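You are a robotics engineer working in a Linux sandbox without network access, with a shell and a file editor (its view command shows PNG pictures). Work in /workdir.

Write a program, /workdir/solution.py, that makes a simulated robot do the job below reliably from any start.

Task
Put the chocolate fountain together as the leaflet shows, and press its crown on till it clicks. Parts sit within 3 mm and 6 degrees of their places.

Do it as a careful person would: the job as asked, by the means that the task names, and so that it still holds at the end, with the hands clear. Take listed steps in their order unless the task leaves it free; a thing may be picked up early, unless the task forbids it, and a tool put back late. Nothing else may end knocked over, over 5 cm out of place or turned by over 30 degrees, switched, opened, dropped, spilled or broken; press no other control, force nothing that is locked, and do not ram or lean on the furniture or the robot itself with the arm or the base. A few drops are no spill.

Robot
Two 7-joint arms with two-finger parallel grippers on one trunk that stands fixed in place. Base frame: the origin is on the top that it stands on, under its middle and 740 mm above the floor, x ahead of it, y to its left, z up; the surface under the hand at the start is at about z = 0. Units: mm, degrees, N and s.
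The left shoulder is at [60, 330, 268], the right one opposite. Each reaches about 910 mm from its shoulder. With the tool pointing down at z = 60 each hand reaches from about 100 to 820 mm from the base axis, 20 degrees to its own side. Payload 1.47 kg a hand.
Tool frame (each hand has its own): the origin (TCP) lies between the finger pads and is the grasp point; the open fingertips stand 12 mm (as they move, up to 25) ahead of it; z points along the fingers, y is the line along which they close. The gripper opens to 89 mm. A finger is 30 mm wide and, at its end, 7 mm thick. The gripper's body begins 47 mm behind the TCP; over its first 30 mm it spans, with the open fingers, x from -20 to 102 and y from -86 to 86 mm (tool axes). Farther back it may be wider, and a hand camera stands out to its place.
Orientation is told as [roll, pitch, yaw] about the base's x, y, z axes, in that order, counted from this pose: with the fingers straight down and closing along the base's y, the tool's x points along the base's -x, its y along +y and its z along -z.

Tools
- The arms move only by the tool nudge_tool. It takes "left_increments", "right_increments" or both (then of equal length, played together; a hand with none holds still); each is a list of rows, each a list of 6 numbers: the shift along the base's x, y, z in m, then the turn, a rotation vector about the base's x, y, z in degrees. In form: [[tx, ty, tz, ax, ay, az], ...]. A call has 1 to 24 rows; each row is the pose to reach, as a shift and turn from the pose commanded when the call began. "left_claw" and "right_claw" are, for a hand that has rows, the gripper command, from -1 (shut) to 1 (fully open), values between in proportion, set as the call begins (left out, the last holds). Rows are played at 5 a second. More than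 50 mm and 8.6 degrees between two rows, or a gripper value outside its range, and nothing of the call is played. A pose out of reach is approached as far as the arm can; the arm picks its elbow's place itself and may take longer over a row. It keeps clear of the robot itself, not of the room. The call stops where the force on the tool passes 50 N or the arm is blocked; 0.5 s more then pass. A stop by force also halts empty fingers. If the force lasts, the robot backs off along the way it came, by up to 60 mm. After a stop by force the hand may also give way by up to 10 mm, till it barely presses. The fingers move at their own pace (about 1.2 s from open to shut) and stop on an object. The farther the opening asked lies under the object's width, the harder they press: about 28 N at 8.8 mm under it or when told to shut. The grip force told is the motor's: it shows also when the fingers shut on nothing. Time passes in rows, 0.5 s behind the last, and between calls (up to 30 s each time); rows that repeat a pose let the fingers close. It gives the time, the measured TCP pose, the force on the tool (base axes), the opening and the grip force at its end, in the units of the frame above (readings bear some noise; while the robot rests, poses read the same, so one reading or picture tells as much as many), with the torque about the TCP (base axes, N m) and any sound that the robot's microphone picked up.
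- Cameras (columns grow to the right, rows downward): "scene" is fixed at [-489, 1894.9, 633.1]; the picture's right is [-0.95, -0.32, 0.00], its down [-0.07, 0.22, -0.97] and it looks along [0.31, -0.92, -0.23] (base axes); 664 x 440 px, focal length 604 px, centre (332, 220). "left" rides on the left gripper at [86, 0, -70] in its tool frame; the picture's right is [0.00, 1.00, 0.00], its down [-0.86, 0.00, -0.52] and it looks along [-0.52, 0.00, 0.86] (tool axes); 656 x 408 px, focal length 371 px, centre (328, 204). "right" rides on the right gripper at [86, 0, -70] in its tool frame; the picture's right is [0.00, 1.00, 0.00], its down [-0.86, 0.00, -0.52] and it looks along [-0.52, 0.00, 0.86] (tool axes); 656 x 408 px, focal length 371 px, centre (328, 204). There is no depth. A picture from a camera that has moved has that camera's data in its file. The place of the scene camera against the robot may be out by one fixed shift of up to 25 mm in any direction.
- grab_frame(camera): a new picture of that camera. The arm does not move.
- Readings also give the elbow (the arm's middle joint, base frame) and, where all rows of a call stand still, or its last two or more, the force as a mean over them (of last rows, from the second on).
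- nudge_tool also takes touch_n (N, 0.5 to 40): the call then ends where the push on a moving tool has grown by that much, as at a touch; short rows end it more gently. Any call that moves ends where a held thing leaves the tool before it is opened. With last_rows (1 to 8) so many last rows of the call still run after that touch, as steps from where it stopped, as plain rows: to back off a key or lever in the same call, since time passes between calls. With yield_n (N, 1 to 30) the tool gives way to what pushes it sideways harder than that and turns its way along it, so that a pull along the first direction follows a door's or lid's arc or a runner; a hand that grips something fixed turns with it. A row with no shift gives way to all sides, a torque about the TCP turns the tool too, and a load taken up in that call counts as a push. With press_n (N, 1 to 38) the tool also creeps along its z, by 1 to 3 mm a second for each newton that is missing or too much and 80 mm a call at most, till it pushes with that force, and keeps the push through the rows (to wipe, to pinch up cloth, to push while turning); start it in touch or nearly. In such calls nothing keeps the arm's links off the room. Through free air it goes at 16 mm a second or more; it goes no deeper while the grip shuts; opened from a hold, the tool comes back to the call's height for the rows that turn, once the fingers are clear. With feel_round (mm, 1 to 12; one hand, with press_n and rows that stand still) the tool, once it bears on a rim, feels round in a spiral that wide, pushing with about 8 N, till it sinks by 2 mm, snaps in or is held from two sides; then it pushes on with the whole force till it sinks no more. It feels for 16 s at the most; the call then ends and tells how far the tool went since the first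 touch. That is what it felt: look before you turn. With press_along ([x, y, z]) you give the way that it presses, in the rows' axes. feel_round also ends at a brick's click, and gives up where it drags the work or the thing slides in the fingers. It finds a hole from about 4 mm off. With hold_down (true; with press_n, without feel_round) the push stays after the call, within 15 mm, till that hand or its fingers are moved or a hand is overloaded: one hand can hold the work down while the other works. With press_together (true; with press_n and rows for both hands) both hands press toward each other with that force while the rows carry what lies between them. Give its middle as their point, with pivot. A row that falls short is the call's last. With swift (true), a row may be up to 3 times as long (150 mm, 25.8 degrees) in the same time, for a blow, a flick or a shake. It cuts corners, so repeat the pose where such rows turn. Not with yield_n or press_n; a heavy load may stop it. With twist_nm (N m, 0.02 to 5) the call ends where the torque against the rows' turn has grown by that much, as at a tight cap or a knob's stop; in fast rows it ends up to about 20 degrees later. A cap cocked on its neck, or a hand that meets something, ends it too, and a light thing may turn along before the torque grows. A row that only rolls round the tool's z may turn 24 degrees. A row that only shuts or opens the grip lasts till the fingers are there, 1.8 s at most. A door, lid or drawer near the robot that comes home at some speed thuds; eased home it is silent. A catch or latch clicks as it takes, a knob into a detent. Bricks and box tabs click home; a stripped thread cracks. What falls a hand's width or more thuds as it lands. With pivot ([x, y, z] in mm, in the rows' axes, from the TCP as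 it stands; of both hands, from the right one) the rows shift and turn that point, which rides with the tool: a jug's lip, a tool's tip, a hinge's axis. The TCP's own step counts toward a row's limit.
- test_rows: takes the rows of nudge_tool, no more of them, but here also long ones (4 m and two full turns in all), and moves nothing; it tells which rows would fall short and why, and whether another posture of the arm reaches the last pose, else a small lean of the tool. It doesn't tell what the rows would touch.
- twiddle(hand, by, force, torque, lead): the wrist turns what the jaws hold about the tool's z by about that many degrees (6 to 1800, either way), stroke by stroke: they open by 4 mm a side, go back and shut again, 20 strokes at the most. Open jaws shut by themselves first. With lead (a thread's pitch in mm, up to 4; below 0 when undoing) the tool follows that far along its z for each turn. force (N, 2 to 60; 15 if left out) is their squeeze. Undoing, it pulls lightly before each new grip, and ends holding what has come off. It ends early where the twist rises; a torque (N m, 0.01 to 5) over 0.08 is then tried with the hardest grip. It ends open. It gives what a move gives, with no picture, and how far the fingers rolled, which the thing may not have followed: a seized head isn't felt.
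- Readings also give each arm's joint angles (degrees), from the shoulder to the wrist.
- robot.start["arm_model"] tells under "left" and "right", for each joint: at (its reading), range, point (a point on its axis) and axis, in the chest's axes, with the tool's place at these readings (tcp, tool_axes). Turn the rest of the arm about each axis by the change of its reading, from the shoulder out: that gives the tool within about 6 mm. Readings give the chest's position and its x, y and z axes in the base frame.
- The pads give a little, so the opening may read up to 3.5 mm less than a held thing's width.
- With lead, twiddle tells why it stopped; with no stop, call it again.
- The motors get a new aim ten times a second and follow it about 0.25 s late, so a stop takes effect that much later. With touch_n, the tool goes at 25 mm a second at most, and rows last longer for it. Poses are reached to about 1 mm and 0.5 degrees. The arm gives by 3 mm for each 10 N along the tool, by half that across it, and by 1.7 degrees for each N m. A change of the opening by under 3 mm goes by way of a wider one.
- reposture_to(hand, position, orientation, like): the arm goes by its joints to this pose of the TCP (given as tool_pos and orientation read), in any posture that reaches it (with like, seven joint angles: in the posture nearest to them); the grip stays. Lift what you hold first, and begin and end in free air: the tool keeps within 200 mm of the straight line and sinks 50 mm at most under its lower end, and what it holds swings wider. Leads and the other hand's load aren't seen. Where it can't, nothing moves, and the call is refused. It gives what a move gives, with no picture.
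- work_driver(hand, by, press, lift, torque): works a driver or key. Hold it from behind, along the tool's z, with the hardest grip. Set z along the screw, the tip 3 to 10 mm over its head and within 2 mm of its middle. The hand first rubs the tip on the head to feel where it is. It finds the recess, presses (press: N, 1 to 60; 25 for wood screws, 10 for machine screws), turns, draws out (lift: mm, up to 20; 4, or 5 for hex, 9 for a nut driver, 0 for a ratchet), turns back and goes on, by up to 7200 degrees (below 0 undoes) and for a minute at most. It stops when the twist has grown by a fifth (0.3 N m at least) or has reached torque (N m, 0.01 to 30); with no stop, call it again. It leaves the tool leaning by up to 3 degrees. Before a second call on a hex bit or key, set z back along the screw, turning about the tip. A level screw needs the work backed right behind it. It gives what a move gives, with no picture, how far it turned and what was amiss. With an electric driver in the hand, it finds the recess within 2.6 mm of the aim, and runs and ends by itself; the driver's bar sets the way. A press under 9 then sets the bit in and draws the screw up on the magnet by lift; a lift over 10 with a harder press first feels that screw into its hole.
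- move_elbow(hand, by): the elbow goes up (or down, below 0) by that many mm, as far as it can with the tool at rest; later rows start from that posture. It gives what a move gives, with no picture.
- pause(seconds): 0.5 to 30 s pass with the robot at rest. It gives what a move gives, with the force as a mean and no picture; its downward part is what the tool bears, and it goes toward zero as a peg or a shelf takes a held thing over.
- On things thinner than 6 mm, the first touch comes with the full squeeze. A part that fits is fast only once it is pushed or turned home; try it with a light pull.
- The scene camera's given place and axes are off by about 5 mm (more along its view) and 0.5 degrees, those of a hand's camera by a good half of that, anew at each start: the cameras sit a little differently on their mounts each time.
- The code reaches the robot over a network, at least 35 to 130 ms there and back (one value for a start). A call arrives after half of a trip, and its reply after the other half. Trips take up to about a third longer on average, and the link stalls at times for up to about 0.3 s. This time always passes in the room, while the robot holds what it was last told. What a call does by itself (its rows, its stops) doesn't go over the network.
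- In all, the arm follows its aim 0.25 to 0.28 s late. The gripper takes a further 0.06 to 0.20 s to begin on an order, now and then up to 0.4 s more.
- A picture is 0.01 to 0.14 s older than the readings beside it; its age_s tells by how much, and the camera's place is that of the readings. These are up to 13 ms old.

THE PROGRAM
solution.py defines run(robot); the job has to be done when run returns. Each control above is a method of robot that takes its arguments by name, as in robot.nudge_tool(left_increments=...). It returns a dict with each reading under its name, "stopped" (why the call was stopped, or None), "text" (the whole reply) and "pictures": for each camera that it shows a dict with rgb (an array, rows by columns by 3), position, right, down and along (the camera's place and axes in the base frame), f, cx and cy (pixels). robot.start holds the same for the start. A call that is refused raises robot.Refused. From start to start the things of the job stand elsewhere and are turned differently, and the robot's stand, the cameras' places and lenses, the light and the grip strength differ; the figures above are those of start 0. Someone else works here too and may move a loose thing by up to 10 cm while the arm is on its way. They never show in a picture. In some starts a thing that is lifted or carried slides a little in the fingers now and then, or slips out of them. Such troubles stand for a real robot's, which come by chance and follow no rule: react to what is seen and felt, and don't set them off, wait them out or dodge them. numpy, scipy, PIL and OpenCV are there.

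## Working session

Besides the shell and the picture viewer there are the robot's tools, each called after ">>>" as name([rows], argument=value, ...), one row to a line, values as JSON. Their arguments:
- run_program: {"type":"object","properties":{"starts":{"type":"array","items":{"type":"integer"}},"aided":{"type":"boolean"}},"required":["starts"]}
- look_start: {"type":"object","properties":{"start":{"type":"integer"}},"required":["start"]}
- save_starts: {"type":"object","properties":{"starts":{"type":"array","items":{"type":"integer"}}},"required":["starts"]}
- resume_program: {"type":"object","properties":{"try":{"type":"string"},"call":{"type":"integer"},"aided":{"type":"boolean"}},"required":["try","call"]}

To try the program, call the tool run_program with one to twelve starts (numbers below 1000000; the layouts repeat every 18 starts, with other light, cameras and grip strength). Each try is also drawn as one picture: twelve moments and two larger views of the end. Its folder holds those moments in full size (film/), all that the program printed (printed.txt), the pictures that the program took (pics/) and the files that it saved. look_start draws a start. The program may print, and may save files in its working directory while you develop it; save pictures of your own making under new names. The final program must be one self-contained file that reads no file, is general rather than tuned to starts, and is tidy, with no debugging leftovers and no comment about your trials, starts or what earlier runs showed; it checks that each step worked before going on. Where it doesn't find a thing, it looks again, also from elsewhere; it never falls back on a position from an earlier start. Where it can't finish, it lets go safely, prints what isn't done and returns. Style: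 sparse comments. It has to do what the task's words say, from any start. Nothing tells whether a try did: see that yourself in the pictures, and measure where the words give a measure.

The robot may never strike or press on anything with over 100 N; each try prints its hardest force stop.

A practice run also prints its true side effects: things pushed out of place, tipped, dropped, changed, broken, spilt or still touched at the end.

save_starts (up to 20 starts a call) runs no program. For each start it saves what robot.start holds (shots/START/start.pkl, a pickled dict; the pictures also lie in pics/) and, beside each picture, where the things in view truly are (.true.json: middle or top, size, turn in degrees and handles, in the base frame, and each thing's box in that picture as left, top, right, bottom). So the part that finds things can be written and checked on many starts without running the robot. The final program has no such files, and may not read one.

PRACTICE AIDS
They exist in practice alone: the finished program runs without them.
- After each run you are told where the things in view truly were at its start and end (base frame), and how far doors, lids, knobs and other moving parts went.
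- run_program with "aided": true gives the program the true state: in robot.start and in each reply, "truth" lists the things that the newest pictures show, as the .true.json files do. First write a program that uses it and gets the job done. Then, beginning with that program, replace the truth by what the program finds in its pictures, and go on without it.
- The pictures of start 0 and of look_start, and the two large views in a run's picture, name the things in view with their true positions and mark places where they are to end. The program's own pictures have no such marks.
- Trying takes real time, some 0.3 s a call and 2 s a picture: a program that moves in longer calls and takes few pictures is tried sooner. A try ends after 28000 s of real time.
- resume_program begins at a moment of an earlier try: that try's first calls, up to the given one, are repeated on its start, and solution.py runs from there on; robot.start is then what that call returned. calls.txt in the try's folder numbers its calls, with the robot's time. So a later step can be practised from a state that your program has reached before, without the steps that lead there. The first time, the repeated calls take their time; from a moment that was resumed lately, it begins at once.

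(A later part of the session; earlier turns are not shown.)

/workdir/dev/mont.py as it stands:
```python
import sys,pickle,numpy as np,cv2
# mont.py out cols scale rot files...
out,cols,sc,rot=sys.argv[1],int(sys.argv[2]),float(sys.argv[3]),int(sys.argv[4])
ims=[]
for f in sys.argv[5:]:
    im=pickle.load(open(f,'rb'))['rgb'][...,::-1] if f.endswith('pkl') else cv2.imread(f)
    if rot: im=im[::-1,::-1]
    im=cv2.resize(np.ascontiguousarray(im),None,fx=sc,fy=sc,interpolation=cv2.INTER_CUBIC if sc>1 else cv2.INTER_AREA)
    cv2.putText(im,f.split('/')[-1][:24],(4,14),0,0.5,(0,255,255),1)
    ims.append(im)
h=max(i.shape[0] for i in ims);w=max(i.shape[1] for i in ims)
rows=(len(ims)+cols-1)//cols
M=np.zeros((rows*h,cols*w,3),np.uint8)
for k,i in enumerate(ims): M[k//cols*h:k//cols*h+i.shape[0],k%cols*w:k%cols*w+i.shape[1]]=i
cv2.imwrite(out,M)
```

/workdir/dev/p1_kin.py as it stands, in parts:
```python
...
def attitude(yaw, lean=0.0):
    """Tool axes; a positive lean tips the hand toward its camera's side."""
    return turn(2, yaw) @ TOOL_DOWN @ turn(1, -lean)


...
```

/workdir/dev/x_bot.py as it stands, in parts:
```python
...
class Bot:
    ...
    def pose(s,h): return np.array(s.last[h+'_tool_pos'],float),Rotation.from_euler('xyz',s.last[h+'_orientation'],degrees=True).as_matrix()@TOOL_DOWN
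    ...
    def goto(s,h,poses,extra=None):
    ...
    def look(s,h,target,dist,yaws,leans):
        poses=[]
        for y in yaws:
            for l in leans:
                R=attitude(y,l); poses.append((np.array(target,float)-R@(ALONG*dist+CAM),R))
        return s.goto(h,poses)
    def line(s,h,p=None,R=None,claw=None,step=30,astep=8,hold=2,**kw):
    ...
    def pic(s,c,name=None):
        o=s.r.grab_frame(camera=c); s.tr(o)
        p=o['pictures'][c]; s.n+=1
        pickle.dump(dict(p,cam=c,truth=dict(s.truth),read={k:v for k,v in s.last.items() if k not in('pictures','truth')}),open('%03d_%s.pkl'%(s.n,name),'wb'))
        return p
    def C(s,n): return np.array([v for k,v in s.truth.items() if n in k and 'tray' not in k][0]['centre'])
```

View /workdir/pics/a.png

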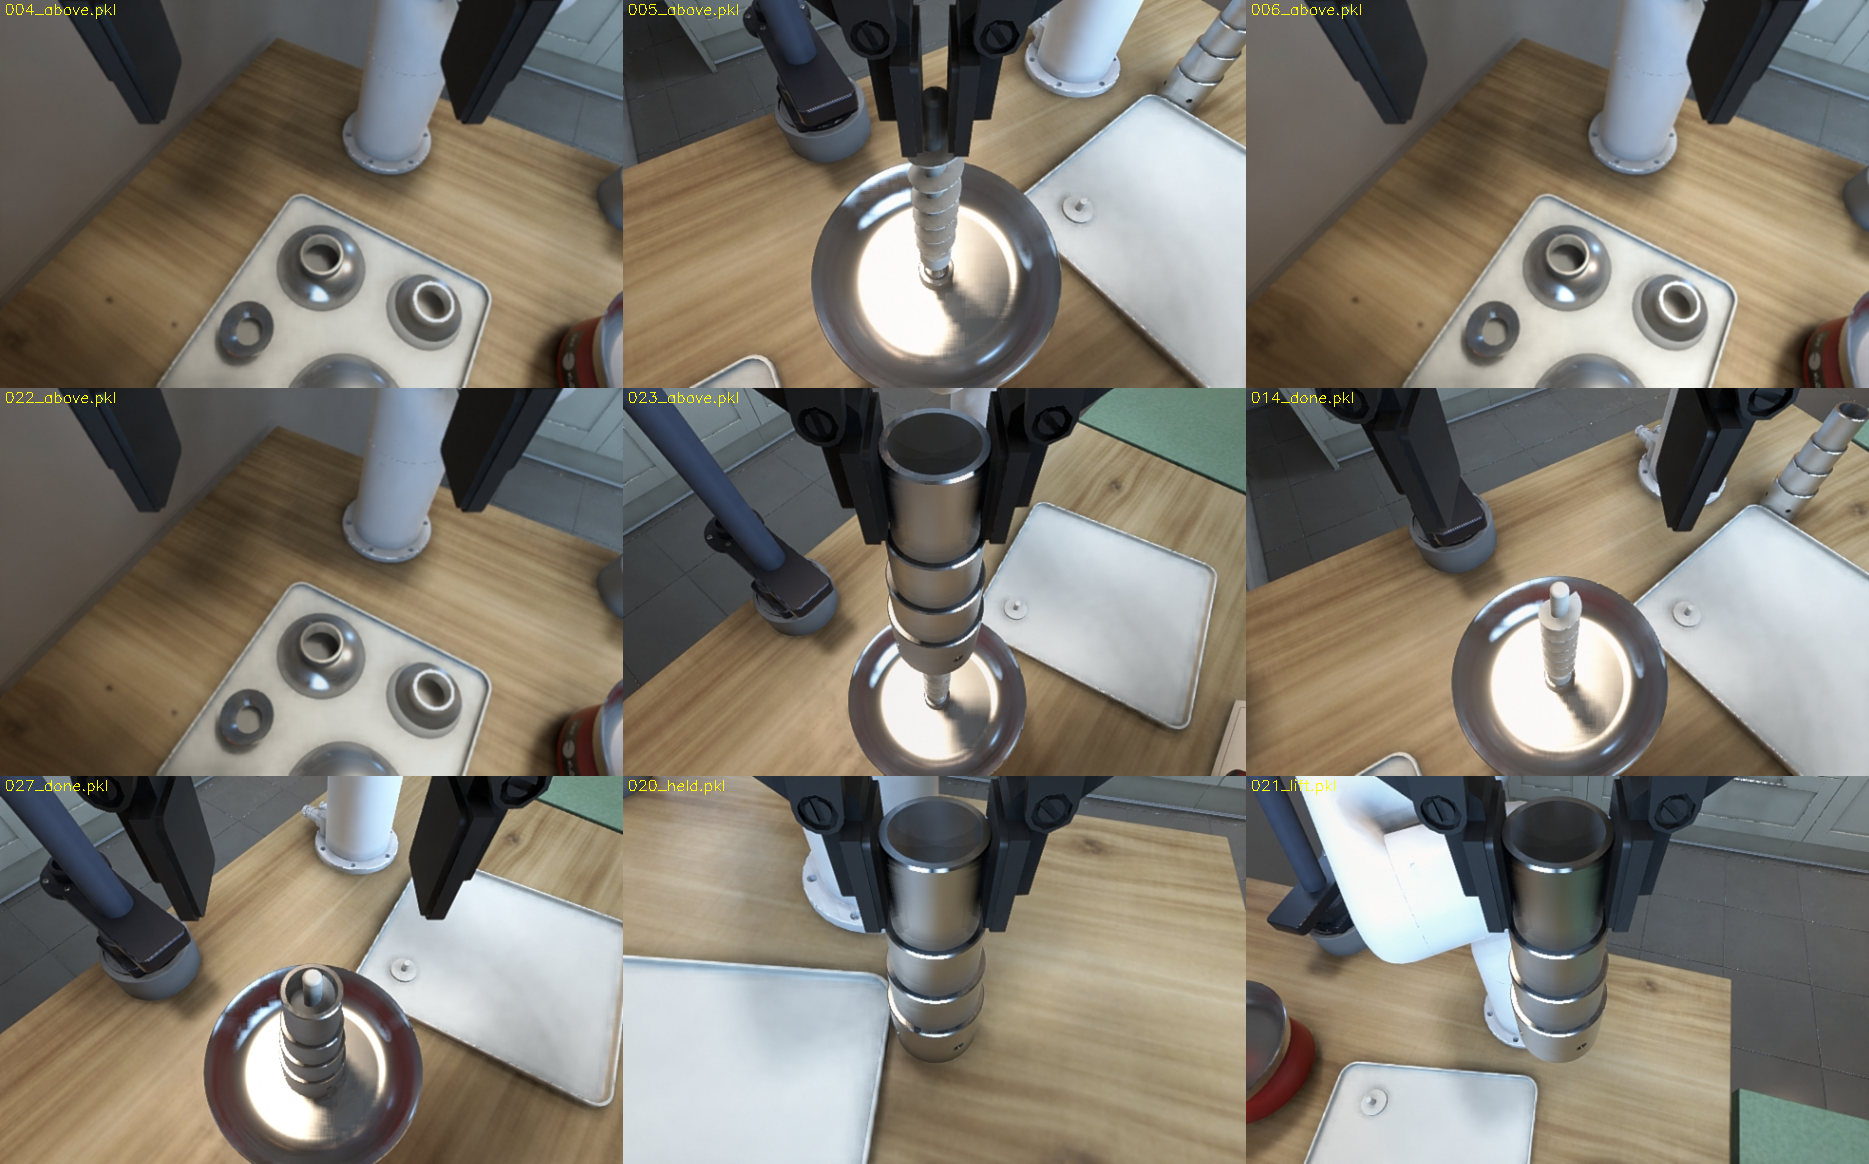

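```bash
cd /workdir; cat > dev/e3.py <<'EOF'

def T(b,n): 
    t=[v for k,v in b.truth.items() if n in k and 'tray' not in k][0]; return t
def show(b,*ns):
    for n in ns:
        t=T(b,n); print('   TRUTH',n,t['centre'],t['yaw'],t['tilt'],t['foot_top_z'])
def run(robot):
    b=Bot(robot); b.pic('scene','s'); b.pic('left','s')
    al=range(0,360,15); h='right'
    b.goto('left',[(np.array([330,380,330.]),attitude(y)) for y in al])
    G=np.array([-6,0,20.])
    for n,seat,off in (('large',90,(1.5,0)),('medium',122,(0,2.5)),('small',154,(-1.5,0))):
        b.skip=set(); b.pic('scene','s')
        for k in range(2):
            c=b.C(n); b.goto(h,[(np.array([c[0],c[1],95.])-attitude(y,-42)@G,attitude(y,-42)) for y in range(195,290,15)]); b.pic(h,n); show(b,n)
        c=b.C(n); z=T(b,n)['foot_top_z'][0]; R=b.aim[h][1]
        b.line(h,np.array([c[0],c[1],z+31])-R@G,step=15,hold=3,claw=0.75); b.pic(h,'pre'); show(b,n)
        b.line(h,claw=-1,hold=6); b.pic(h,'held'); show(b,n)
        b.line(h,b.aim[h][0]+[0,0,250],hold=3); b.pic(h,'lift'); show(b,n)
        b.skip={n+' tier'}
        c=b.C('base')+[*off,0]
        b.goto(h,[(np.array([c[0],c[1],290.])-attitude(y,-42)@G,attitude(y,-42)) for y in range(240,300,15)]); R=b.aim[h][1]
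        b.line(h,np.array([c[0],c[1],262])-R@G,hold=3); b.pic(h,'above'); show(b,n,'column')
        b.line(h,np.array([c[0],c[1],seat+31+45])-R@G,hold=3,step=15,touch_n=4); b.pic(h,'mid'); show(b,n,'column')
        b.line(h,np.array([c[0],c[1],seat+31-6])-R@G,step=10,touch_n=4); b.pic(h,'touch'); show(b,n,'column')
        if (b.pose(h)[0]+R@G)[2]>seat+31+4:
            b.line(h,hold=3,press_n=8,feel_round=4,press_along=[0,0,-1]); b.pic(h,'felt'); show(b,n,'column')
            b.line(h,[*b.aim[h][0][:2],seat+31-6-(R@G)[2]],step=10,touch_n=4); b.pic(h,'touch'); show(b,n,'column')
        b.line(h,claw=0.75,hold=5); b.line(h,b.aim[h][0]+[0,0,270-seat-31]); b.pic(h,'done'); show(b,n,'column')
    n='crown'; b.skip=set(); b.pic('scene','s')
    for k in range(2):
        c=b.C(n); b.goto(h,[(np.array([c[0],c[1],95.]),attitude(y)) for y in range(150,290,15)]); b.pic(h,n); show(b,n)
    c=b.C(n); z=T(b,n)['foot_top_z'][0]
    b.line(h,[c[0],c[1],z+33],step=15,hold=3,claw=0.75); b.pic(h,'pre'); show(b,n)
    b.line(h,claw=-1,hold=6); b.pic(h,'held'); show(b,n)
    b.line(h,b.aim[h][0]+[0,0,250],hold=3); b.pic(h,'lift'); show(b,n)
    c=b.C('base'); b.skip={'fountain crown'}
    b.goto(h,[(np.array([c[0],c[1],290.]),attitude(y)) for y in range(180,300,15)])
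    b.line(h,[c[0],c[1],260],hold=3); b.pic(h,'above'); show(b,n,'column')
    b.line(h,[c[0],c[1],215],step=10,touch_n=4); b.pic(h,'touch'); show(b,n,'column')
    for f in (8,14,20,28,36):
        o=b.line(h,hold=4,press_n=f); b.pic(h,'press'); show(b,n,'column')
        if 'click' in o['text']: break
    b.line(h,claw=0.75,hold=5); b.line(h,[c[0],c[1],300]); b.pic(h,'done'); show(b,n,'column','small','medium','large')
    b.look('left',[c[0],c[1],150],280,al,[45,55,65]); b.pic('left','end')
EOF
cat dev/p1_kin.py dev/p2_plan.py dev/x_bot.py dev/e3.py > solution.py
```

```text
(no output)
```

>>> resume_program(try="008_start2", call=88, aided=true)

```text
start 2: the program ran to its end; ended at 253 s after 105 calls; force stops 2, the hardest at 50 N; side effects: none; picture: runs/009_start2/film.png
truly, at the start (base frame, mm): fountain base middle [237.0, 11.0, 45.0], turned 8.0 degrees; fountain basin middle [354.0, 283.0, 23.0], turned 100.0 degrees; auger middle [237.0, 182.0, 81.0], turned 100.0 degrees; fountain column middle [178.0, 408.0, 73.0], turned 45.0 degrees; large tier middle [403.0, -220.0, 23.0], turned 90.0 degrees; medium tier middle [277.0, -317.0, 23.0], turned 90.0 degrees; small tier middle [265.0, -195.0, 23.0], turned 90.0 degrees; fountain crown middle [379.0, -345.0, 18.0], turned 49.0 degrees; fountain leaflet middle [611.0, 40.0, 133.0], turned -88.0 degrees; tier tray middle [345.0, -265.0, 6.0], turned -90.0 degrees; basin tray middle [316.0, 271.0, 12.0], turned -80.0 degrees; orange t-shirt middle [618.0, -403.0, 36.0]
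truly, at the end (base frame, mm): fountain base middle [237.0, 11.0, 45.0], turned 8.0 degrees; fountain basin middle [238.0, 11.0, 75.0], turned 105.0 degrees; auger middle [238.0, 11.0, 147.0], turned 98.0 degrees; fountain column middle [238.0, 11.0, 133.0], turned -13.0 degrees; large tier middle [239.0, 12.0, 109.0], turned 99.0 degrees; medium tier middle [239.0, 12.0, 141.0], turned 99.0 degrees; small tier middle [239.0, 12.0, 171.0], turned 99.0 degrees; fountain crown middle [239.0, 12.0, 210.0], turned 70.0 degrees; fountain leaflet middle [611.0, 40.0, 133.0], turned -88.0 degrees; basin tray middle [315.0, 271.0, 12.0], turned -80.0 degrees; tier tray middle [345.0, -265.0, 6.0], turned -90.0 degrees
8.9] [0.3, 0.0, -75.1] F [-1.9, -0.7, 8.9] T [-0.05, 0.08, 0.0] gap 53.8 27.9 stop None t 239.4 | 
   TRUTH crown [238.0, 12.0, 210.0] 64.0 1 [196.0, 225.0]
   TRUTH column [237.0, 11.0, 133.0] -17.0 1 [60.0, 207.0]
line right [238.1  12.1 228.9] -> [238.3, 12.8, 228.8] [0.5, 0.2, -75.1] F [-2.0, -1.3, 13.5] T [0.02, -0.08, -0.01] gap 53.2 27.2 stop None t 241.1 | 
   TRUTH crown [238.0, 12.0, 210.0] 64.0 1 [196.0, 225.0]
   TRUTH column [237.0, 11.0, 133.0] -17.0 1 [60.0, 207.0]
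line right [238.3  12.8 228.8] -> [238.4, 13.2, 221.5] [0.5, 0.3, -75.3] F [-0.2, -2.3, 13.6] T [-0.02, -0.04, -0.07] gap 53.2 26.8 stop None t 242.7 | 
   TRUTH crown [239.0, 12.0, 210.0] 66.0 1 [196.0, 225.0]
   TRUTH column [238.0, 11.0, 133.0] -15.0 1 [60.0, 207.0]
line right [238.4  13.2 221.5] -> [238.0, 12.5, 202.0] [0.1, -0.1, -75.1] F [-1.1, -0.2, 0.3] T [-0.07, 0.07, 0.01] gap 49.2 25.9 stop stopped in row 5 (right hand): the force on the tool passed its limit at 50 N (the readings are from after the stop); the commanded pose is now the measured one t 244.5 | stops so far: 1, the hardest at 50 N
   TRUTH crown [238.0, 11.0, 210.0] 71.0 0 [196.0, 224.0]
   TRUTH column [238.0, 11.0, 133.0] -12.0 0 [60.0, 206.0]
line right [238.   12.5 202. ] -> [238.4, 14.8, 196.7] [0.0, 0.0, -75.3] F [-0.3, -2.2, 1.1] T [0.04, -0.12, 0.02] gap 43.7 25.4 stop stopped in row 5 (right hand): the force on the tool passed its limit at 50 N (the readings are from after the stop); the commanded pose is now the measured one t 246.6 | heard: pop | stops so far: 2, the hardest at 50 N
   TRUTH crown [239.0, 12.0, 210.0] 70.0 0 [196.0, 224.0]
   TRUTH column [238.0, 12.0, 133.0] -13.0 0 [60.0, 206.0]
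line right [238.4  14.8 196.7] -> [238.5, 14.7, 196.7] [0.0, 0.0, -75.2] F [-0.3, 0.1, 0.1] T [0.03, 0.03, 0.03] gap 77.2 0.0 stop None t 249.0 | stops so far: 2, the hardest at 50 N
line right [237.  11. 300.] -> [237.7, 11.4, 299.8] [0.2, 0.1, -75.2] F [0.1, 0.2, -0.4] T [0.01, -0.03, 0.0] gap 77.5 0.1 stop None t 250.7 | stops so far: 2, the hardest at 50 N
   TRUTH crown [239.0, 12.0, 210.0] 70.0 0 [196.0, 224.0]
   TRUTH column [238.0, 11.0, 133.0] -13.0 0 [60.0, 206.0]
   TRUTH small [239.0, 12.0, 171.0] 99.0 0 [152.0, 190.0]
   TRUTH medium [239.0, 12.0, 141.0] 99.0 0 [122.0, 160.0]
   TRUTH large [239.0, 12.0, 109.0] 99.0 0 [90.0, 128.0]
repost left [393.1  52.8 228.2] err [ 0.4 -0.7 -0.2] q [ 38.  21. -17.  95.  31. 103.  32.] dq 1.7 moved 63.0 dt 2.4 gaps [149. 588.  70. 110. 108. 156.] None
```

```bash
cd /workdir; R=runs/009_start2; cut -c1-260 $R/printed.txt | grep -v '^repost' | sed 's/the force on the tool changed by as much as was asked; the commanded.*//' | head -120
```

```text
   TRUTH large [403.0, -220.0, 23.0] 90.0 0 [4.0, 42.0]
   TRUTH large [403.0, -220.0, 23.0] 90.0 0 [4.0, 42.0]
line right [ 405.3 -228.6   53.9] -> [405.1, -228.0, 54.2] [0.2, 42.1, -74.8] F [0.7, 0.1, 0.2] T [0.01, -0.03, 0.0] gap 78.1 0.1 stop None t 114.4 | 
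   TRUTH large [403.0, -220.0, 23.0] 90.0 0 [4.0, 42.0]
line right [ 405.3 -228.6   53.9] -> [405.1, -228.0, 54.2] [0.2, 42.1, -74.8] F [0.5, 0.7, 0.2] T [-0.02, 0.02, 0.04] gap 52.4 27.7 stop None t 117.0 | 
   TRUTH large [403.0, -220.0, 23.0] 90.0 0 [4.0, 42.0]
line right [ 405.3 -228.6  303.9] -> [404.7, -227.9, 304.6] [0.3, 42.1, -74.8] F [-0.5, -0.4, -0.5] T [0.0, 0.03, 0.01] gap 52.4 28.3 stop None t 120.8 | 
   TRUTH large [403.0, -220.0, 274.0] 90.0 0 [255.0, 293.0]
line right [240.8   2.4 280.9] -> [241.1, 1.8, 281.4] [0.0, 42.0, -75.1] F [-0.4, -0.1, -1.2] T [-0.02, -0.01, -0.01] gap 52.4 27.9 stop None t 123.7 | 
   TRUTH large [239.0, 10.0, 250.0] 90.0 0 [231.0, 270.0]
   TRUTH column [237.0, 11.0, 133.0] -20.0 0 [60.0, 206.0]
line right [240.8   2.4 184.9] -> [240.8, 2.8, 185.5] [0.1, 42.0, -75.1] F [0.1, 0.6, -1.0] T [-0.03, 0.02, -0.01] gap 52.4 27.4 stop None t 129.5 | 
   TRUTH large [239.0, 11.0, 154.0] 90.0 0 [135.0, 174.0]
   TRUTH column [237.0, 11.0, 133.0] -20.0 0 [60.0, 206.0]
line right [240.8   2.4 133.9] -> [241.6, 3.2, 139.9] [0.0, 42.1, -75.1] F [0.7, -1.3, 0.0] T [0.0, 0.01, 0.04] gap 52.4 26.9 stop stopped in row 7 (right hand): 
   TRUTH large [239.0, 11.0, 109.0] 90.0 0 [90.0, 128.0]
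   TRUTH column [238.0, 11.0, 133.0] -21.0 0 [60.0, 206.0]
line right [241.6   3.2 139.9] -> [241.6, 3.2, 139.8] [0.0, 42.1, -75.1] F [-0.9, 0.9, -0.3] T [0.01, -0.01, -0.01] gap 77.8 0.0 stop None t 134.8 | 
line right [241.6   3.2 288.9] -> [242.0, 2.8, 288.7] [0.0, 42.1, -75.1] F [-0.2, 0.0, 0.2] T [0.01, 0.0, 0.0] gap 77.8 0.0 stop None t 136.7 | 
   TRUTH large [239.0, 11.0, 109.0] 90.0 0 [90.0, 128.0]
   TRUTH column [238.0, 11.0, 133.0] -21.0 0 [60.0, 206.0]
   TRUTH medium [277.0, -317.0, 23.0] 90.0 0 [4.0, 42.0]
   TRUTH medium [277.0, -317.0, 23.0] 90.0 0 [4.0, 42.0]
line right [ 279.3 -325.6   53.9] -> [279.3, -325.0, 53.5] [-0.1, 41.9, -75.0] F [-0.6, -0.3, 0.2] T [-0.01, 0.02, -0.02] gap 77.8 0.2 stop None t 142.0 | 
   TRUTH medium [277.0, -317.0, 23.0] 90.0 0 [4.0, 42.0]
line right [ 279.3 -325.6   53.9] -> [279.3, -325.0, 53.5] [-0.2, 41.9, -75.1] F [0.5, 0.0, 0.4] T [-0.02, 0.02, 0.0] gap 46.2 27.4 stop None t 144.9 | 
   TRUTH medium [277.0, -317.0, 23.0] 90.0 0 [4.0, 42.0]
line right [ 279.3 -325.6  303.9] -> [278.8, -326.0, 303.6] [-0.1, 41.9, -75.1] F [-0.1, 0.1, -0.3] T [0.02, 0.01, 0.03] gap 46.2 26.6 stop None t 147.9 | 
   TRUTH medium [276.0, -318.0, 273.0] 90.0 0 [254.0, 292.0]
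line right [239.3   4.9 280.9] -> [239.6, 4.4, 280.4] [-0.1, 41.8, -75.0] F [0.8, 0.1, -0.2] T [-0.03, -0.01, -0.01] gap 46.2 26.9 stop None t 151.1 | 
   TRUTH medium [237.0, 13.0, 250.0] 90.0 0 [231.0, 269.0]
   TRUTH column [238.0, 11.0, 133.0] -21.0 0 [60.0, 206.0]
line right [239.3   4.9 216.9] -> [239.6, 5.0, 216.6] [0.0, 41.8, -75.0] F [-0.8, 0.6, -1.2] T [0.02, 0.0, -0.01] gap 46.2 27.1 stop None t 154.9 | 
   TRUTH medium [237.0, 13.0, 186.0] 90.0 0 [167.0, 205.0]
   TRUTH column [238.0, 11.0, 133.0] -21.0 0 [60.0, 206.0]
line right [239.3   4.9 165.9] -> [238.9, 5.0, 201.0] [-0.1, 41.8, -75.0] F [-0.6, -0.5, 0.2] T [-0.01, -0.05, 0.02] gap 46.2 26.9 stop stopped in row 3 (right hand): 
   TRUTH medium [237.0, 13.0, 171.0] 91.0 4 [147.0, 194.0]
   TRUTH column [238.0, 11.0, 133.0] -21.0 0 [60.0, 206.0]
line right [238.9   5.  201. ] -> [244.0, 5.1, 171.3] [-2.2, 42.4, -75.3] F [-7.7, -2.5, 9.6] T [-0.08, 0.44, 0.05] gap 46.2 26.7 stop None t 175.4 | 
   TRUTH medium [241.0, 13.0, 142.0] 94.0 2 [121.0, 162.0]
   TRUTH column [240.0, 12.0, 134.0] -17.0 2 [60.0, 208.0]
line right [244.    5.1 165.9] -> [244.0, 5.1, 171.4] [-2.4, 42.2, -75.3] F [-0.9, -1.0, 0.5] T [-0.07, 0.03, -0.02] gap 46.2 26.0 stop stopped in row 2 (right hand): 
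   TRUTH medium [241.0, 13.0, 142.0] 94.0 2 [121.0, 163.0]
   TRUTH column [240.0, 12.0, 134.0] -17.0 2 [60.0, 208.0]
line right [244.    5.1 171.4] -> [244.0, 5.1, 171.4] [-2.4, 42.2, -75.3] F [-0.1, 0.6, 1.4] T [-0.02, 0.0, 0.01] gap 77.4 0.1 stop None t 178.8 | 
line right [244.    5.1 288.4] -> [243.7, 4.4, 288.4] [-2.4, 42.2, -75.3] F [-1.2, 0.7, 0.0] T [0.03, -0.02, 0.01] gap 77.4 0.3 stop None t 180.6 | 
   TRUTH medium [239.0, 12.0, 141.0] 95.0 0 [122.0, 160.0]
   TRUTH column [238.0, 11.0, 133.0] -17.0 0 [60.0, 206.0]
   TRUTH small [265.0, -195.0, 23.0] 90.0 0 [4.0, 42.0]
   TRUTH small [265.0, -195.0, 23.0] 90.0 0 [4.0, 42.0]
line right [ 267.3 -203.6   53.9] -> [266.8, -203.7, 53.7] [-0.1, 42.0, -75.0] F [0.0, -0.4, 0.1] T [0.01, -0.02, 0.01] gap 77.4 0.1 stop None t 185.7 | 
   TRUTH small [265.0, -195.0, 23.0] 90.0 0 [4.0, 42.0]
line right [ 267.3 -203.6   53.9] -> [266.9, -203.8, 53.7] [-0.1, 42.0, -75.0] F [0.5, -0.5, 0.3] T [0.03, -0.01, -0.01] gap 40.4 27.1 stop None t 188.5 | 
   TRUTH small [265.0, -195.0, 23.0] 90.0 0 [4.0, 42.0]
line right [ 267.3 -203.6  303.9] -> [266.2, -203.4, 303.5] [-0.1, 42.0, -75.0] F [0.6, 0.1, -0.5] T [0.0, -0.01, 0.05] gap 40.4 27.3 stop None t 191.6 | 
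   TRUTH small [264.0, -194.0, 273.0] 90.0 0 [254.0, 292.0]
line right [237.8   2.4 280.9] -> [237.7, 1.9, 281.1] [0.1, 42.0, -75.0] F [0.2, 0.6, -0.3] T [-0.01, 0.03, 0.01] gap 40.4 26.9 stop None t 194.3 | 
   TRUTH small [235.0, 11.0, 250.0] 90.0 0 [231.0, 269.0]
   TRUTH column [238.0, 11.0, 133.0] -17.0 0 [60.0, 206.0]
line right [237.8   2.4 248.9] -> [237.4, 3.0, 248.9] [0.1, 42.0, -75.0] F [0.5, -0.2, -0.6] T [0.02, -0.01, -0.01] gap 40.4 27.1 stop None t 196.8 | 
   TRUTH small [235.0, 12.0, 218.0] 90.0 0 [199.0, 237.0]
   TRUTH column [238.0, 11.0, 133.0] -17.0 0 [60.0, 206.0]
line right [237.8   2.4 197.9] -> [237.5, 2.9, 239.5] [0.1, 42.0, -74.9] F [-0.2, 0.2, 1.0] T [-0.02, 0.0, 0.0] gap 40.4 26.6 stop stopped in row 3 (right hand): 
   TRUTH small [235.0, 12.0, 209.0] 90.0 1 [189.0, 229.0]
   TRUTH column [238.0, 11.0, 133.0] -17.0 0 [60.0, 206.0]
line right [237.5   2.9 239.5] -> [238.1, 3.8, 238.9] [0.9, 42.2, -74.9] F [0.0, 0.3, 6.2] T [0.02, -0.12, 0.02] gap 40.4 26.4 stop None t 215.5 | 
   TRUTH small [236.0, 12.0, 208.0] 90.0 3 [186.0, 230.0]
   TRUTH column [238.0, 11.0, 133.0] -17.0 0 [60.0, 206.0]
line right [238.1   3.8 197.9] -> [237.7, 3.5, 238.8] [0.6, 42.0, -75.2] F [1.3, -0.1, 0.7] T [-0.01, -0.01, -0.03] gap 40.4 26.9 stop stopped in row 1 (right hand): 
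   TRUTH small [236.0, 12.0, 208.0] 90.0 4 [185.0, 231.0]
   TRUTH column [238.0, 11.0, 133.0] -17.0 0 [60.0, 206.0]
line right [237.7   3.5 238.8] -> [236.7, 3.0, 238.7] [0.0, 41.8, -75.7] F [-0.3, 1.0, -0.7] T [0.0, 0.01, 0.01] gap 77.6 0.1 stop None t 218.9 | 
line right [237.7   3.5 323.8] -> [236.8, 3.2, 323.3] [0.0, 41.8, -75.7] F [-0.4, 0.3, -0.5] T [-0.03, 0.04, -0.04] gap 77.6 0.0 stop None t 220.5 | 
   TRUTH small [238.0, 11.0, 171.0] 95.0 0 [152.0, 190.0]
   TRUTH column [238.0, 11.0, 133.0] -17.0 0 [60.0, 206.0]
   TRUTH crown [379.0, -345.0, 18.0] 49.0 0 [4.0, 32.0]
   TRUTH crown [379.0, -345.0, 18.0] 49.0 0 [4.0, 32.0]
line right [ 379. -345.   37.] -> [378.5, -344.5, 37.0] [0.1, 0.2, -89.9] F [-0.4, 0.2, 0.0] T [0.01, -0.03, 0.03] gap 77.6 0.0 stop None t 225.4 | 
   TRUTH crown [379.0, -345.0, 18.0] 49.0 0 [4.0, 32.0]
line right [ 379. -345.   37.] -> [378.6, -344.5, 37.3] [0.1, 0.2, -89.9] F [0.1, -0.9, 0.2] T [-0.01, -0.01, -0.04] gap 53.8 28.1 stop None t 228.0 | 
   TRUTH crown [379.0, -345.0, 18.0] 49.0 0 [4.0, 32.0]
line right [ 379. -345.  287.] -> [378.2, -345.2, 287.2] [0.0, -0.1, -90.0] F [0.6, 0.5, -1.6] T [-0.04, 0.0, -0.02] gap 53.8 27.5 stop None t 231.0 | 
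   TRUTH crown [378.0, -346.0, 268.0] 49.0 0 [254.0, 282.0]
line right [237.  11. 260.] -> [237.0, 11.1, 260.5] [0.2, -0.2, -75.1] F [0.0, -1.3, 0.4] T [-0.03, 0.01, -0.01] gap 53.8 27.8 stop None t 235.6 | 
   TRUTH crown [237.0, 11.0, 241.0] 64.0 0 [227.0, 256.0]
   TRUTH column [238.0, 11.0, 133.0] -17.0 0 [60.0, 206.0]
line right [237.  11. 215.] -> [236.5, 11.3, 228.9] [0.2, -0.2, -75.1] F [-0.1, -0.5, -2.1] T [0.02, -0.07, 0.0] gap 53.8 27.8 stop stopped in row 5 (right hand): 
   TRUTH crown [237.0, 11.0, 210.0] 64.0 0 [196.0, 224.0]
   TRUTH column [237.0, 11.0, 133.0] -17.0 0 [60.0, 206.0]
line right [236.5  11.3 228.9] -> [238.1, 12.1, 228.9] [0.3, 0.0, -75.1] F [-1.9, -0.7, 8.9] T [-0.05, 0.08, 0.0] gap 53.8 27.9 stop None t 239.4 | 
   TRUTH crown [238.0, 12.0, 210.0] 64.0 1 [196.0, 225.0]
   TRUTH column [237.0, 11.0, 133.0] -17.0 1 [60.0, 207.0]
line right [238.1  12.1 228.9] -> [238.3, 12.8, 228.8] [0.5, 0.2, -75.1] F [-2.0, -1.3, 13.5] T [0.02, -0.08, -0.01] gap 53.2 27.2 stop None t 241.1 | 
   TRUTH crown [238.0, 12.0, 210.0] 64.0 1 [196.0, 225.0]
   TRUTH column [237.0, 11.0, 133.0] -17.0 1 [60.0, 207.0]
line right [238.3  12.8 228.8] -> [238.4, 13.2, 221.5] [0.5, 0.3, -75.3] F [-0.2, -2.3, 13.6] T [-0.02, -0.04, -0.07] gap 53.2 26.8 stop None t 242.7 | 
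   TRUTH crown [239.0, 12.0, 210.0] 66.0 1 [196.0, 225.0]
   TRUTH column [238.0, 11.0, 133.0] -15.0 1 [60.0, 207.0]
line right [238.4  13.2 221.5] -> [238.0, 12.5, 202.0] [0.1, -0.1, -75.1] F [-1.1, -0.2, 0.3] T [-0.07, 0.07, 0.01] gap 49.2 25.9 stop stopped in row 5 (right hand): the force on the tool passed its limit at 50 N (the readings are from after the stop); the com
   TRUTH crown [238.0, 11.0, 210.0] 71.0 0 [196.0, 224.0]
   TRUTH column [238.0, 11.0, 133.0] -12.0 0 [60.0, 206.0]
line right [238.   12.5 202. ] -> [238.4, 14.8, 196.7] [0.0, 0.0, -75.3] F [-0.3, -2.2, 1.1] T [0.04, -0.12, 0.02] gap 43.7 25.4 stop stopped in row 5 (right hand): the force on the tool passed its limit at 50 N (the readings are from after the stop); the comm
   TRUTH crown [239.0, 12.0, 210.0] 70.0 0 [196.0, 224.0]
   TRUTH column [238.0, 12.0, 133.0] -13.0 0 [60.0, 206.0]
line right [238.4  14.8 196.7] -> [238.5, 14.7, 196.7] [0.0, 0.0, -75.2] F [-0.3, 0.1, 0.1] T [0.03, 0.03, 0.03] gap 77.2 0.0 stop None t 249.0 | stops so far: 2, the hardest at 50 N
line right [237.  11. 300.] -> [237.7, 11.4, 299.8] [0.2, 0.1, -75.2] F [0.1, 0.2, -0.4] T [0.01, -0.03, 0.0] gap 77.5 0.1 stop None t 250.7 | stops so far: 2, the hardest at 50 N
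   TRUTH crown [239.0, 12.0, 210.0] 70.0 0 [196.0, 224.0]
   TRUTH column [238.0, 11.0, 133.0] -13.0 0 [60.0, 206.0]
   TRUTH small [239.0, 12.0, 171.0] 99.0 0 [152.0, 190.0]
   TRUTH medium [239.0, 12.0, 141.0] 99.0 0 [122.0, 160.0]
   TRUTH large [239.0, 12.0, 109.0] 99.0 0 [90.0, 128.0]
```

```bash
cd /workdir; grep -n heard runs/00[789]*/printed.txt | cut -c1-500; R=runs/009_start2; tail -28 $R/calls.txt; python dev/mont.py pics/a.png 3 0.95 1 $R/003*.pkl $R/006*.pkl $R/008*.pkl $R/009*.pkl $R/010*.pkl $R/011*.pkl $(ls $R/*held.pkl | tail -1) $(ls $R/*above.pkl | tail -1) $R/*end.pkl
```

```text
runs/009_start2/printed.txt:100:line right [237.  11. 215.] -> [236.5, 11.3, 228.9] [0.2, -0.2, -75.1] F [-0.1, -0.5, -2.1] T [0.02, -0.07, 0.0] gap 53.8 27.8 stop stopped in row 5 (right hand): the force on the tool changed by as much as was asked; the commanded pose now lies on the row's line, as far along as the tool got t 237.8 | heard: snap
runs/009_start2/printed.txt:115:line right [238.   12.5 202. ] -> [238.4, 14.8, 196.7] [0.0, 0.0, -75.3] F [-0.3, -2.2, 1.1] T [0.04, -0.12, 0.02] gap 43.7 25.4 stop stopped in row 5 (right hand): the force on the tool passed its limit at 50 N (the readings are from after the stop); the commanded pose is now the measured one t 246.6 | heard: pop | stops so far: 2, the hardest at 50 N
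166 223.3 s reposture_to
167 223.4 s grab_frame
168 225.4 s nudge_tool
169 225.4 s grab_frame
170 228.0 s nudge_tool
171 228.0 s grab_frame
172 231.0 s nudge_tool
173 231.0 s grab_frame
174 233.4 s reposture_to
175 235.6 s nudge_tool
176 235.6 s grab_frame
177 237.8 s nudge_tool
178 237.9 s grab_frame
179 239.4 s nudge_tool
180 239.5 s grab_frame
181 241.1 s nudge_tool
182 241.1 s grab_frame
183 242.7 s nudge_tool
184 242.7 s grab_frame
185 244.5 s nudge_tool
186 244.6 s grab_frame
187 246.6 s nudge_tool
188 246.6 s grab_frame
189 249.0 s nudge_tool
190 250.7 s nudge_tool
191 250.8 s grab_frame
192 253.1 s reposture_to
193 253.1 s grab_frame
```

View /workdir/pics/a.png

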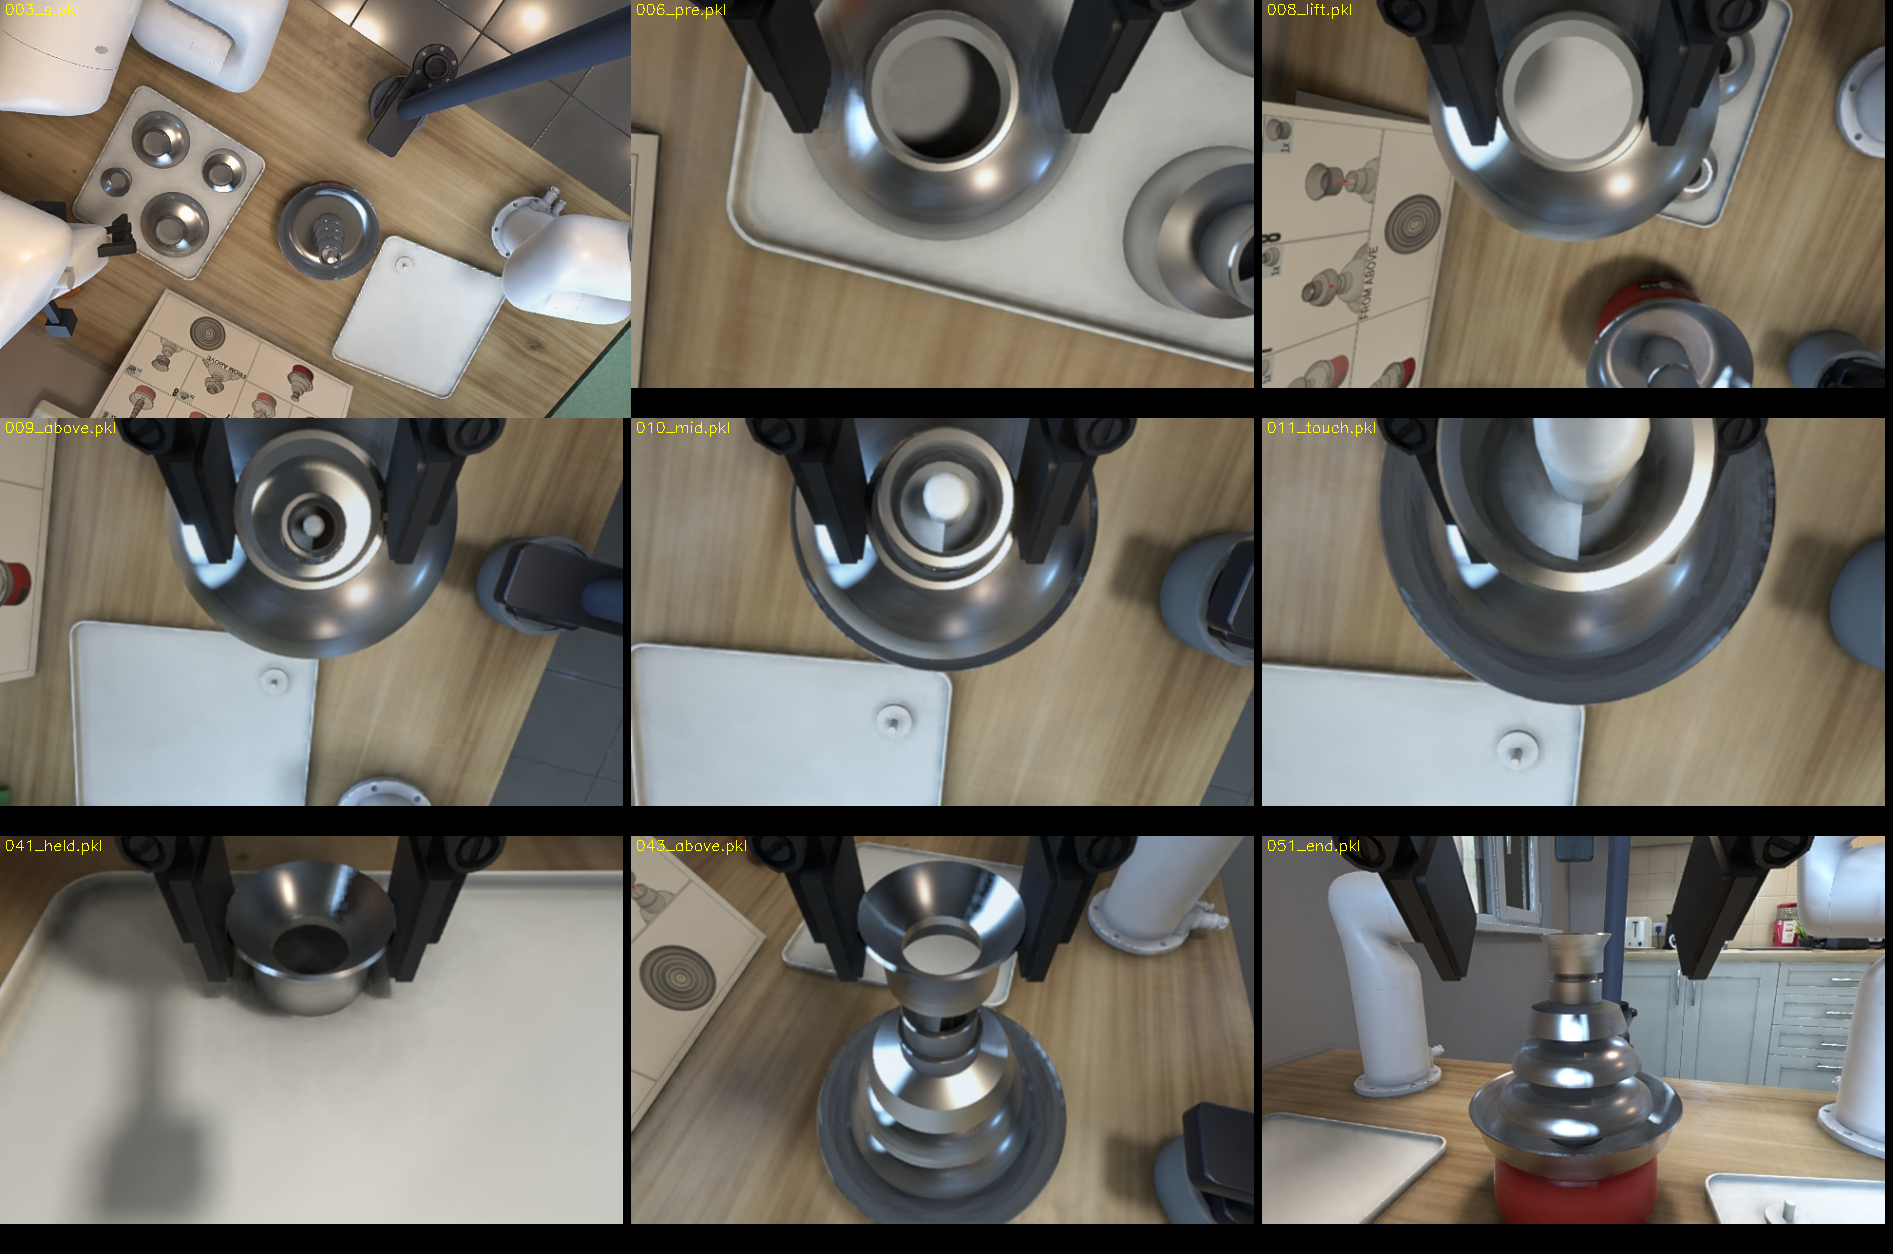

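```bash
cd /workdir; cat > dev/e4.py <<'EOF'

def T(b,n): 
    t=[v for k,v in b.truth.items() if n in k and 'tray' not in k][0]; return t
def show(b,*ns):
    for n in ns:
        t=T(b,n); print('   TRUTH',n,t['centre'],t['yaw'],t['tilt'],t['foot_top_z'])
def run(robot):
    b=Bot(robot); b.pic('scene','s'); b.pic('left','s')
    al=range(0,360,15); h='right'; n='crown'
    c=b.C('column')
    for z in (245,239,237,235,234,233,232):
        o=b.line(h,[c[0],c[1],z],step=3,hold=4); b.pic(h,'touch'); show(b,n)
        if 'snap' in o['text'] or o['right_ft_force'][2]>1.5: break
    b.line(h,claw=0.75,hold=5); b.line(h,[c[0],c[1],270]); b.pic(h,'done'); show(b,n,'column')
    b.look('left',[c[0],c[1],190],260,al,[45,55,65]); b.pic('left','end')
    b.line(h,claw=0.0,hold=6)
    b.line(h,[c[0],c[1],254],hold=3)
    for z in np.arange(251,240,-1.):
        o=b.line(h,[c[0],c[1],z],step=3,hold=4); b.pic('left','push'); show(b,n)
        if o['right_ft_force'][2]>22: break
    print(o['text'])
    b.line(h,[c[0],c[1],290]); b.pic('left','end'); show(b,n,'column')
EOF
cat dev/p1_kin.py dev/p2_plan.py dev/x_bot.py dev/e4.py > solution.py
```

```text
(no output)
```

>>> resume_program(try="009_start2", call=175, aided=true)

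```text
start 2: the program ran to its end; ended at 279 s after 47 calls; force stops 0; side effects: none; picture: runs/010_start2/film.png
truly, at the start (base frame, mm): fountain base middle [237.0, 11.0, 45.0], turned 8.0 degrees; fountain basin middle [354.0, 283.0, 23.0], turned 100.0 degrees; auger middle [237.0, 182.0, 81.0], turned 100.0 degrees; fountain column middle [178.0, 408.0, 73.0], turned 45.0 degrees; large tier middle [403.0, -220.0, 23.0], turned 90.0 degrees; medium tier middle [277.0, -317.0, 23.0], turned 90.0 degrees; small tier middle [265.0, -195.0, 23.0], turned 90.0 degrees; fountain crown middle [379.0, -345.0, 18.0], turned 49.0 degrees; fountain leaflet middle [611.0, 40.0, 133.0], turned -88.0 degrees; tier tray middle [345.0, -265.0, 6.0], turned -90.0 degrees; basin tray middle [316.0, 271.0, 12.0], turned -80.0 degrees; orange t-shirt middle [618.0, -403.0, 36.0]
truly, at the end (base frame, mm): fountain base middle [237.0, 11.0, 45.0], turned 8.0 degrees; fountain basin middle [237.0, 11.0, 75.0], turned 106.0 degrees; auger middle [237.0, 11.0, 147.0], turned 98.0 degrees; fountain column middle [236.0, 11.0, 133.0], turned -4.0 degrees; large tier middle [236.0, 11.0, 109.0], turned 107.0 degrees; medium tier middle [236.0, 11.0, 141.0], turned 102.0 degrees; small tier middle [236.0, 11.0, 171.0], turned 93.0 degrees; fountain crown middle [236.0, 11.0, 210.0], turned 64.0 degrees; fountain leaflet middle [611.0, 40.0, 133.0], turned -88.0 degrees; basin tray middle [315.0, 271.0, 12.0], turned -80.0 degrees; tier tray middle [345.0, -265.0, 6.0], turned -90.0 degrees
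6] [0.2, 0.1, -75.1] F [0.2, 0.5, 3.1] T [0.01, -0.03, 0.0] gap 44.4 0.6 stop None t 267.3 | 
   TRUTH crown [236.0, 11.0, 211.0] 64.0 0 [197.0, 225.0]
line right [236.  11. 246.] -> [236.1, 11.1, 247.5] [0.1, 0.1, -75.0] F [0.2, -1.2, 3.4] T [-0.04, 0.01, 0.02] gap 44.4 0.6 stop None t 268.9 | heard: snap
   TRUTH crown [236.0, 11.0, 210.0] 64.0 0 [196.0, 224.0]
line right [236.  11. 245.] -> [236.2, 11.1, 247.4] [0.1, 0.1, -75.0] F [-0.6, -0.3, 4.7] T [-0.03, 0.04, 0.01] gap 44.4 1.0 stop None t 270.6 | 
   TRUTH crown [236.0, 11.0, 210.0] 64.0 0 [196.0, 224.0]
line right [236.  11. 244.] -> [236.3, 11.4, 247.3] [0.1, 0.1, -75.0] F [-0.9, -2.1, 8.2] T [-0.04, 0.09, 0.06] gap 44.8 1.4 stop None t 272.2 | 
   TRUTH crown [236.0, 11.0, 210.0] 64.0 0 [196.0, 224.0]
line right [236.  11. 243.] -> [236.3, 11.4, 247.3] [0.1, 0.1, -75.0] F [-0.7, -1.5, 8.0] T [-0.09, 0.13, -0.01] gap 44.8 1.1 stop None t 273.8 | 
   TRUTH crown [236.0, 11.0, 210.0] 64.0 0 [196.0, 224.0]
line right [236.  11. 242.] -> [236.2, 11.6, 247.2] [0.2, 0.2, -75.0] F [0.1, -2.1, 11.8] T [-0.08, 0.09, 0.06] gap 45.2 2.1 stop None t 275.4 | 
   TRUTH crown [236.0, 11.0, 210.0] 64.0 0 [196.0, 224.0]
line right [236.  11. 241.] -> [236.2, 12.0, 247.3] [0.2, 0.2, -75.0] F [-0.3, -2.5, 14.5] T [-0.08, 0.15, 0.02] gap 45.2 2.7 stop None t 277.0 | 
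   TRUTH crown [236.0, 11.0, 210.0] 64.0 0 [196.0, 224.0]
time: 277.0
left_tool_pos: [378.2, 12.2, 263.4]
left_orientation: [-0.2, -45.0, -179.7]
left_ft_force: [-0.3, -1.7, -1.1]
left_mean force: [-0.01, -0.17, -0.16]
left_wrist_torque: [0.03, -0.01, -0.05]
left_finger_gap: 71.4
left_grasp_force: 0.1
left_joint angles: [34.9, 26.2, -4.3, 80.6, 24.9, 112.3, 31.9]
left_elbow: [204.7, 230.0, 507.5]
right_tool_pos: [236.2, 12.0, 247.3]
right_orientation: [0.2, 0.2, -75.0]
right_ft_force: [-0.3, -2.5, 14.5]
right_mean force: [-1.44, -2.6, 13.87]
right_wrist_torque: [-0.08, 0.15, 0.02]
right_finger_gap: 45.2
right_grasp_force: 2.7
right_joint angles: [19.5, -22.5, 38.3, 131.0, 14.9, 67.4, -55.1]
right_elbow: [-20.1, -324.2, 554.0]
right joints allow a turn about the tool's z of: [260.0, -130.0]
chest position: [-0.0, 0.1, 268.0]
chest axes: [[1.0, 0.0, 0.0001], [0.0, 1.0, 0.0], [-0.0001, 0.0, 1.0]]
line right [236.  11. 290.] -> [234.7, 10.7, 288.7] [0.1, 0.1, -75.0] F [-0.5, -0.1, -0.1] T [0.01, 0.01, -0.02] gap 43.7 0.0 stop None t 278.4 | 
   TRUTH crown [236.0, 11.0, 210.0] 64.0 0 [196.0, 224.0]
   TRUTH column [236.0, 11.0, 133.0] -4.0 0 [60.0, 206.0]
```

```bash
cd /workdir; R=runs/010_start2; cut -c1-260 $R/printed.txt | head -30
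```

```text
line right [236.  11. 245.] -> [236.5, 11.1, 244.8] [0.2, 0.1, -75.1] F [-0.8, 0.8, -0.5] T [-0.01, -0.02, -0.01] gap 53.6 27.8 stop None t 238.1 | 
   TRUTH crown [236.0, 11.0, 226.0] 64.0 0 [212.0, 240.0]
line right [236.  11. 239.] -> [235.9, 10.8, 238.8] [0.1, 0.1, -75.1] F [0.0, 0.0, -1.1] T [-0.02, 0.0, 0.0] gap 53.6 27.3 stop None t 239.9 | 
   TRUTH crown [236.0, 11.0, 220.0] 64.0 0 [206.0, 234.0]
line right [236.  11. 237.] -> [236.0, 10.7, 236.7] [0.2, 0.1, -75.1] F [-0.3, 0.0, -0.5] T [0.0, 0.02, 0.0] gap 53.6 27.4 stop None t 241.5 | 
   TRUTH crown [236.0, 11.0, 217.0] 64.0 0 [203.0, 232.0]
line right [236.  11. 235.] -> [235.8, 10.9, 234.6] [0.2, 0.1, -75.1] F [0.5, 1.0, -0.7] T [-0.02, -0.01, -0.02] gap 53.6 27.5 stop None t 243.2 | 
   TRUTH crown [236.0, 11.0, 215.0] 64.0 0 [201.0, 229.0]
line right [236.  11. 234.] -> [235.9, 10.9, 233.4] [0.1, 0.1, -75.1] F [-0.1, 0.0, -0.1] T [0.01, 0.02, -0.01] gap 53.6 27.7 stop None t 245.0 | 
   TRUTH crown [236.0, 11.0, 214.0] 64.0 0 [200.0, 228.0]
line right [236.  11. 233.] -> [235.9, 10.8, 232.3] [0.1, 0.1, -75.1] F [-0.2, -0.6, 0.5] T [0.04, -0.02, -0.02] gap 53.6 28.2 stop None t 246.6 | 
   TRUTH crown [236.0, 11.0, 213.0] 64.0 0 [199.0, 227.0]
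line right [236.  11. 232.] -> [235.9, 10.8, 232.3] [0.1, 0.1, -75.1] F [0.2, 0.9, -0.9] T [0.02, 0.02, -0.02] gap 53.6 27.4 stop None t 248.2 | 
   TRUTH crown [236.0, 11.0, 213.0] 64.0 0 [199.0, 227.0]
line right [236.  11. 232.] -> [236.1, 10.7, 231.1] [0.1, 0.1, -75.1] F [-0.2, -0.4, 0.3] T [-0.01, -0.01, 0.02] gap 77.9 0.1 stop None t 250.7 | 
line right [236.  11. 270.] -> [236.4, 10.9, 270.0] [0.2, 0.1, -75.1] F [-0.6, 0.4, -0.2] T [-0.01, 0.0, -0.01] gap 77.9 0.0 stop None t 252.0 | 
   TRUTH crown [236.0, 11.0, 211.0] 64.0 0 [197.0, 225.0]
   TRUTH column [236.0, 11.0, 133.0] -4.0 0 [60.0, 206.0]
repost left [378.2  11.  263.5] err [ 0.   1.3 -0.2] q [ 35.  26.  -4.  80.  25. 112.  32.] dq 0.6 moved 67.0 dt 3.3 gaps [149. 531.  79. 108.  65. 141.] None
line right [236.  11. 270.] -> [236.4, 10.9, 269.8] [0.1, 0.1, -75.0] F [0.3, -0.3, -0.3] T [0.04, -0.04, 0.01] gap 44.0 0.0 stop None t 257.9 | 
line right [236.  11. 254.] -> [235.5, 10.9, 254.3] [0.1, 0.1, -75.0] F [0.3, 0.1, 0.1] T [-0.01, 0.0, -0.01] gap 44.0 0.1 stop None t 259.3 | 
line right [236.  11. 251.] -> [235.7, 11.2, 251.1] [0.2, 0.1, -75.1] F [-0.2, 0.3, 0.5] T [0.0, -0.01, 0.01] gap 44.0 0.0 stop None t 260.8 | 
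   TRUTH crown [236.0, 11.0, 211.0] 64.0 0 [197.0, 225.0]
line right [236.  11. 250.] -> [235.7, 11.2, 250.1] [0.2, 0.1, -75.0] F [0.1, 0.5, 1.1] T [0.03, 0.02, -0.02] gap 44.0 0.1 stop None t 262.5 | 
   TRUTH crown [236.0, 11.0, 211.0] 64.0 0 [197.0, 225.0]
line right [236.  11. 249.] -> [235.7, 11.1, 249.1] [0.1, 0.1, -75.1] F [-0.2, 0.5, -0.4] T [0.01, 0.01, -0.02] gap 44.0 0.1 stop None t 264.1 | 
   TRUTH crown [236.0, 11.0, 211.0] 64.0 0 [197.0, 225.0]
line right [236.  11. 248.] -> [235.9, 11.2, 248.7] [0.1, 0.1, -75.1] F [0.5, 0.0, 2.4] T [-0.01, 0.01, -0.01] gap 44.0 0.0 stop None t 265.7 | 
   TRUTH crown [236.0, 11.0, 211.0] 64.0 0 [197.0, 225.0]
line right [236.  11. 247.] -> [236.0, 11.3, 248.6] [0.2, 0.1, -75.1] F [0.2, 0.5, 3.1] T [0.01, -0.03, 0.0] gap 44.4 0.6 stop None t 267.3 | 
```

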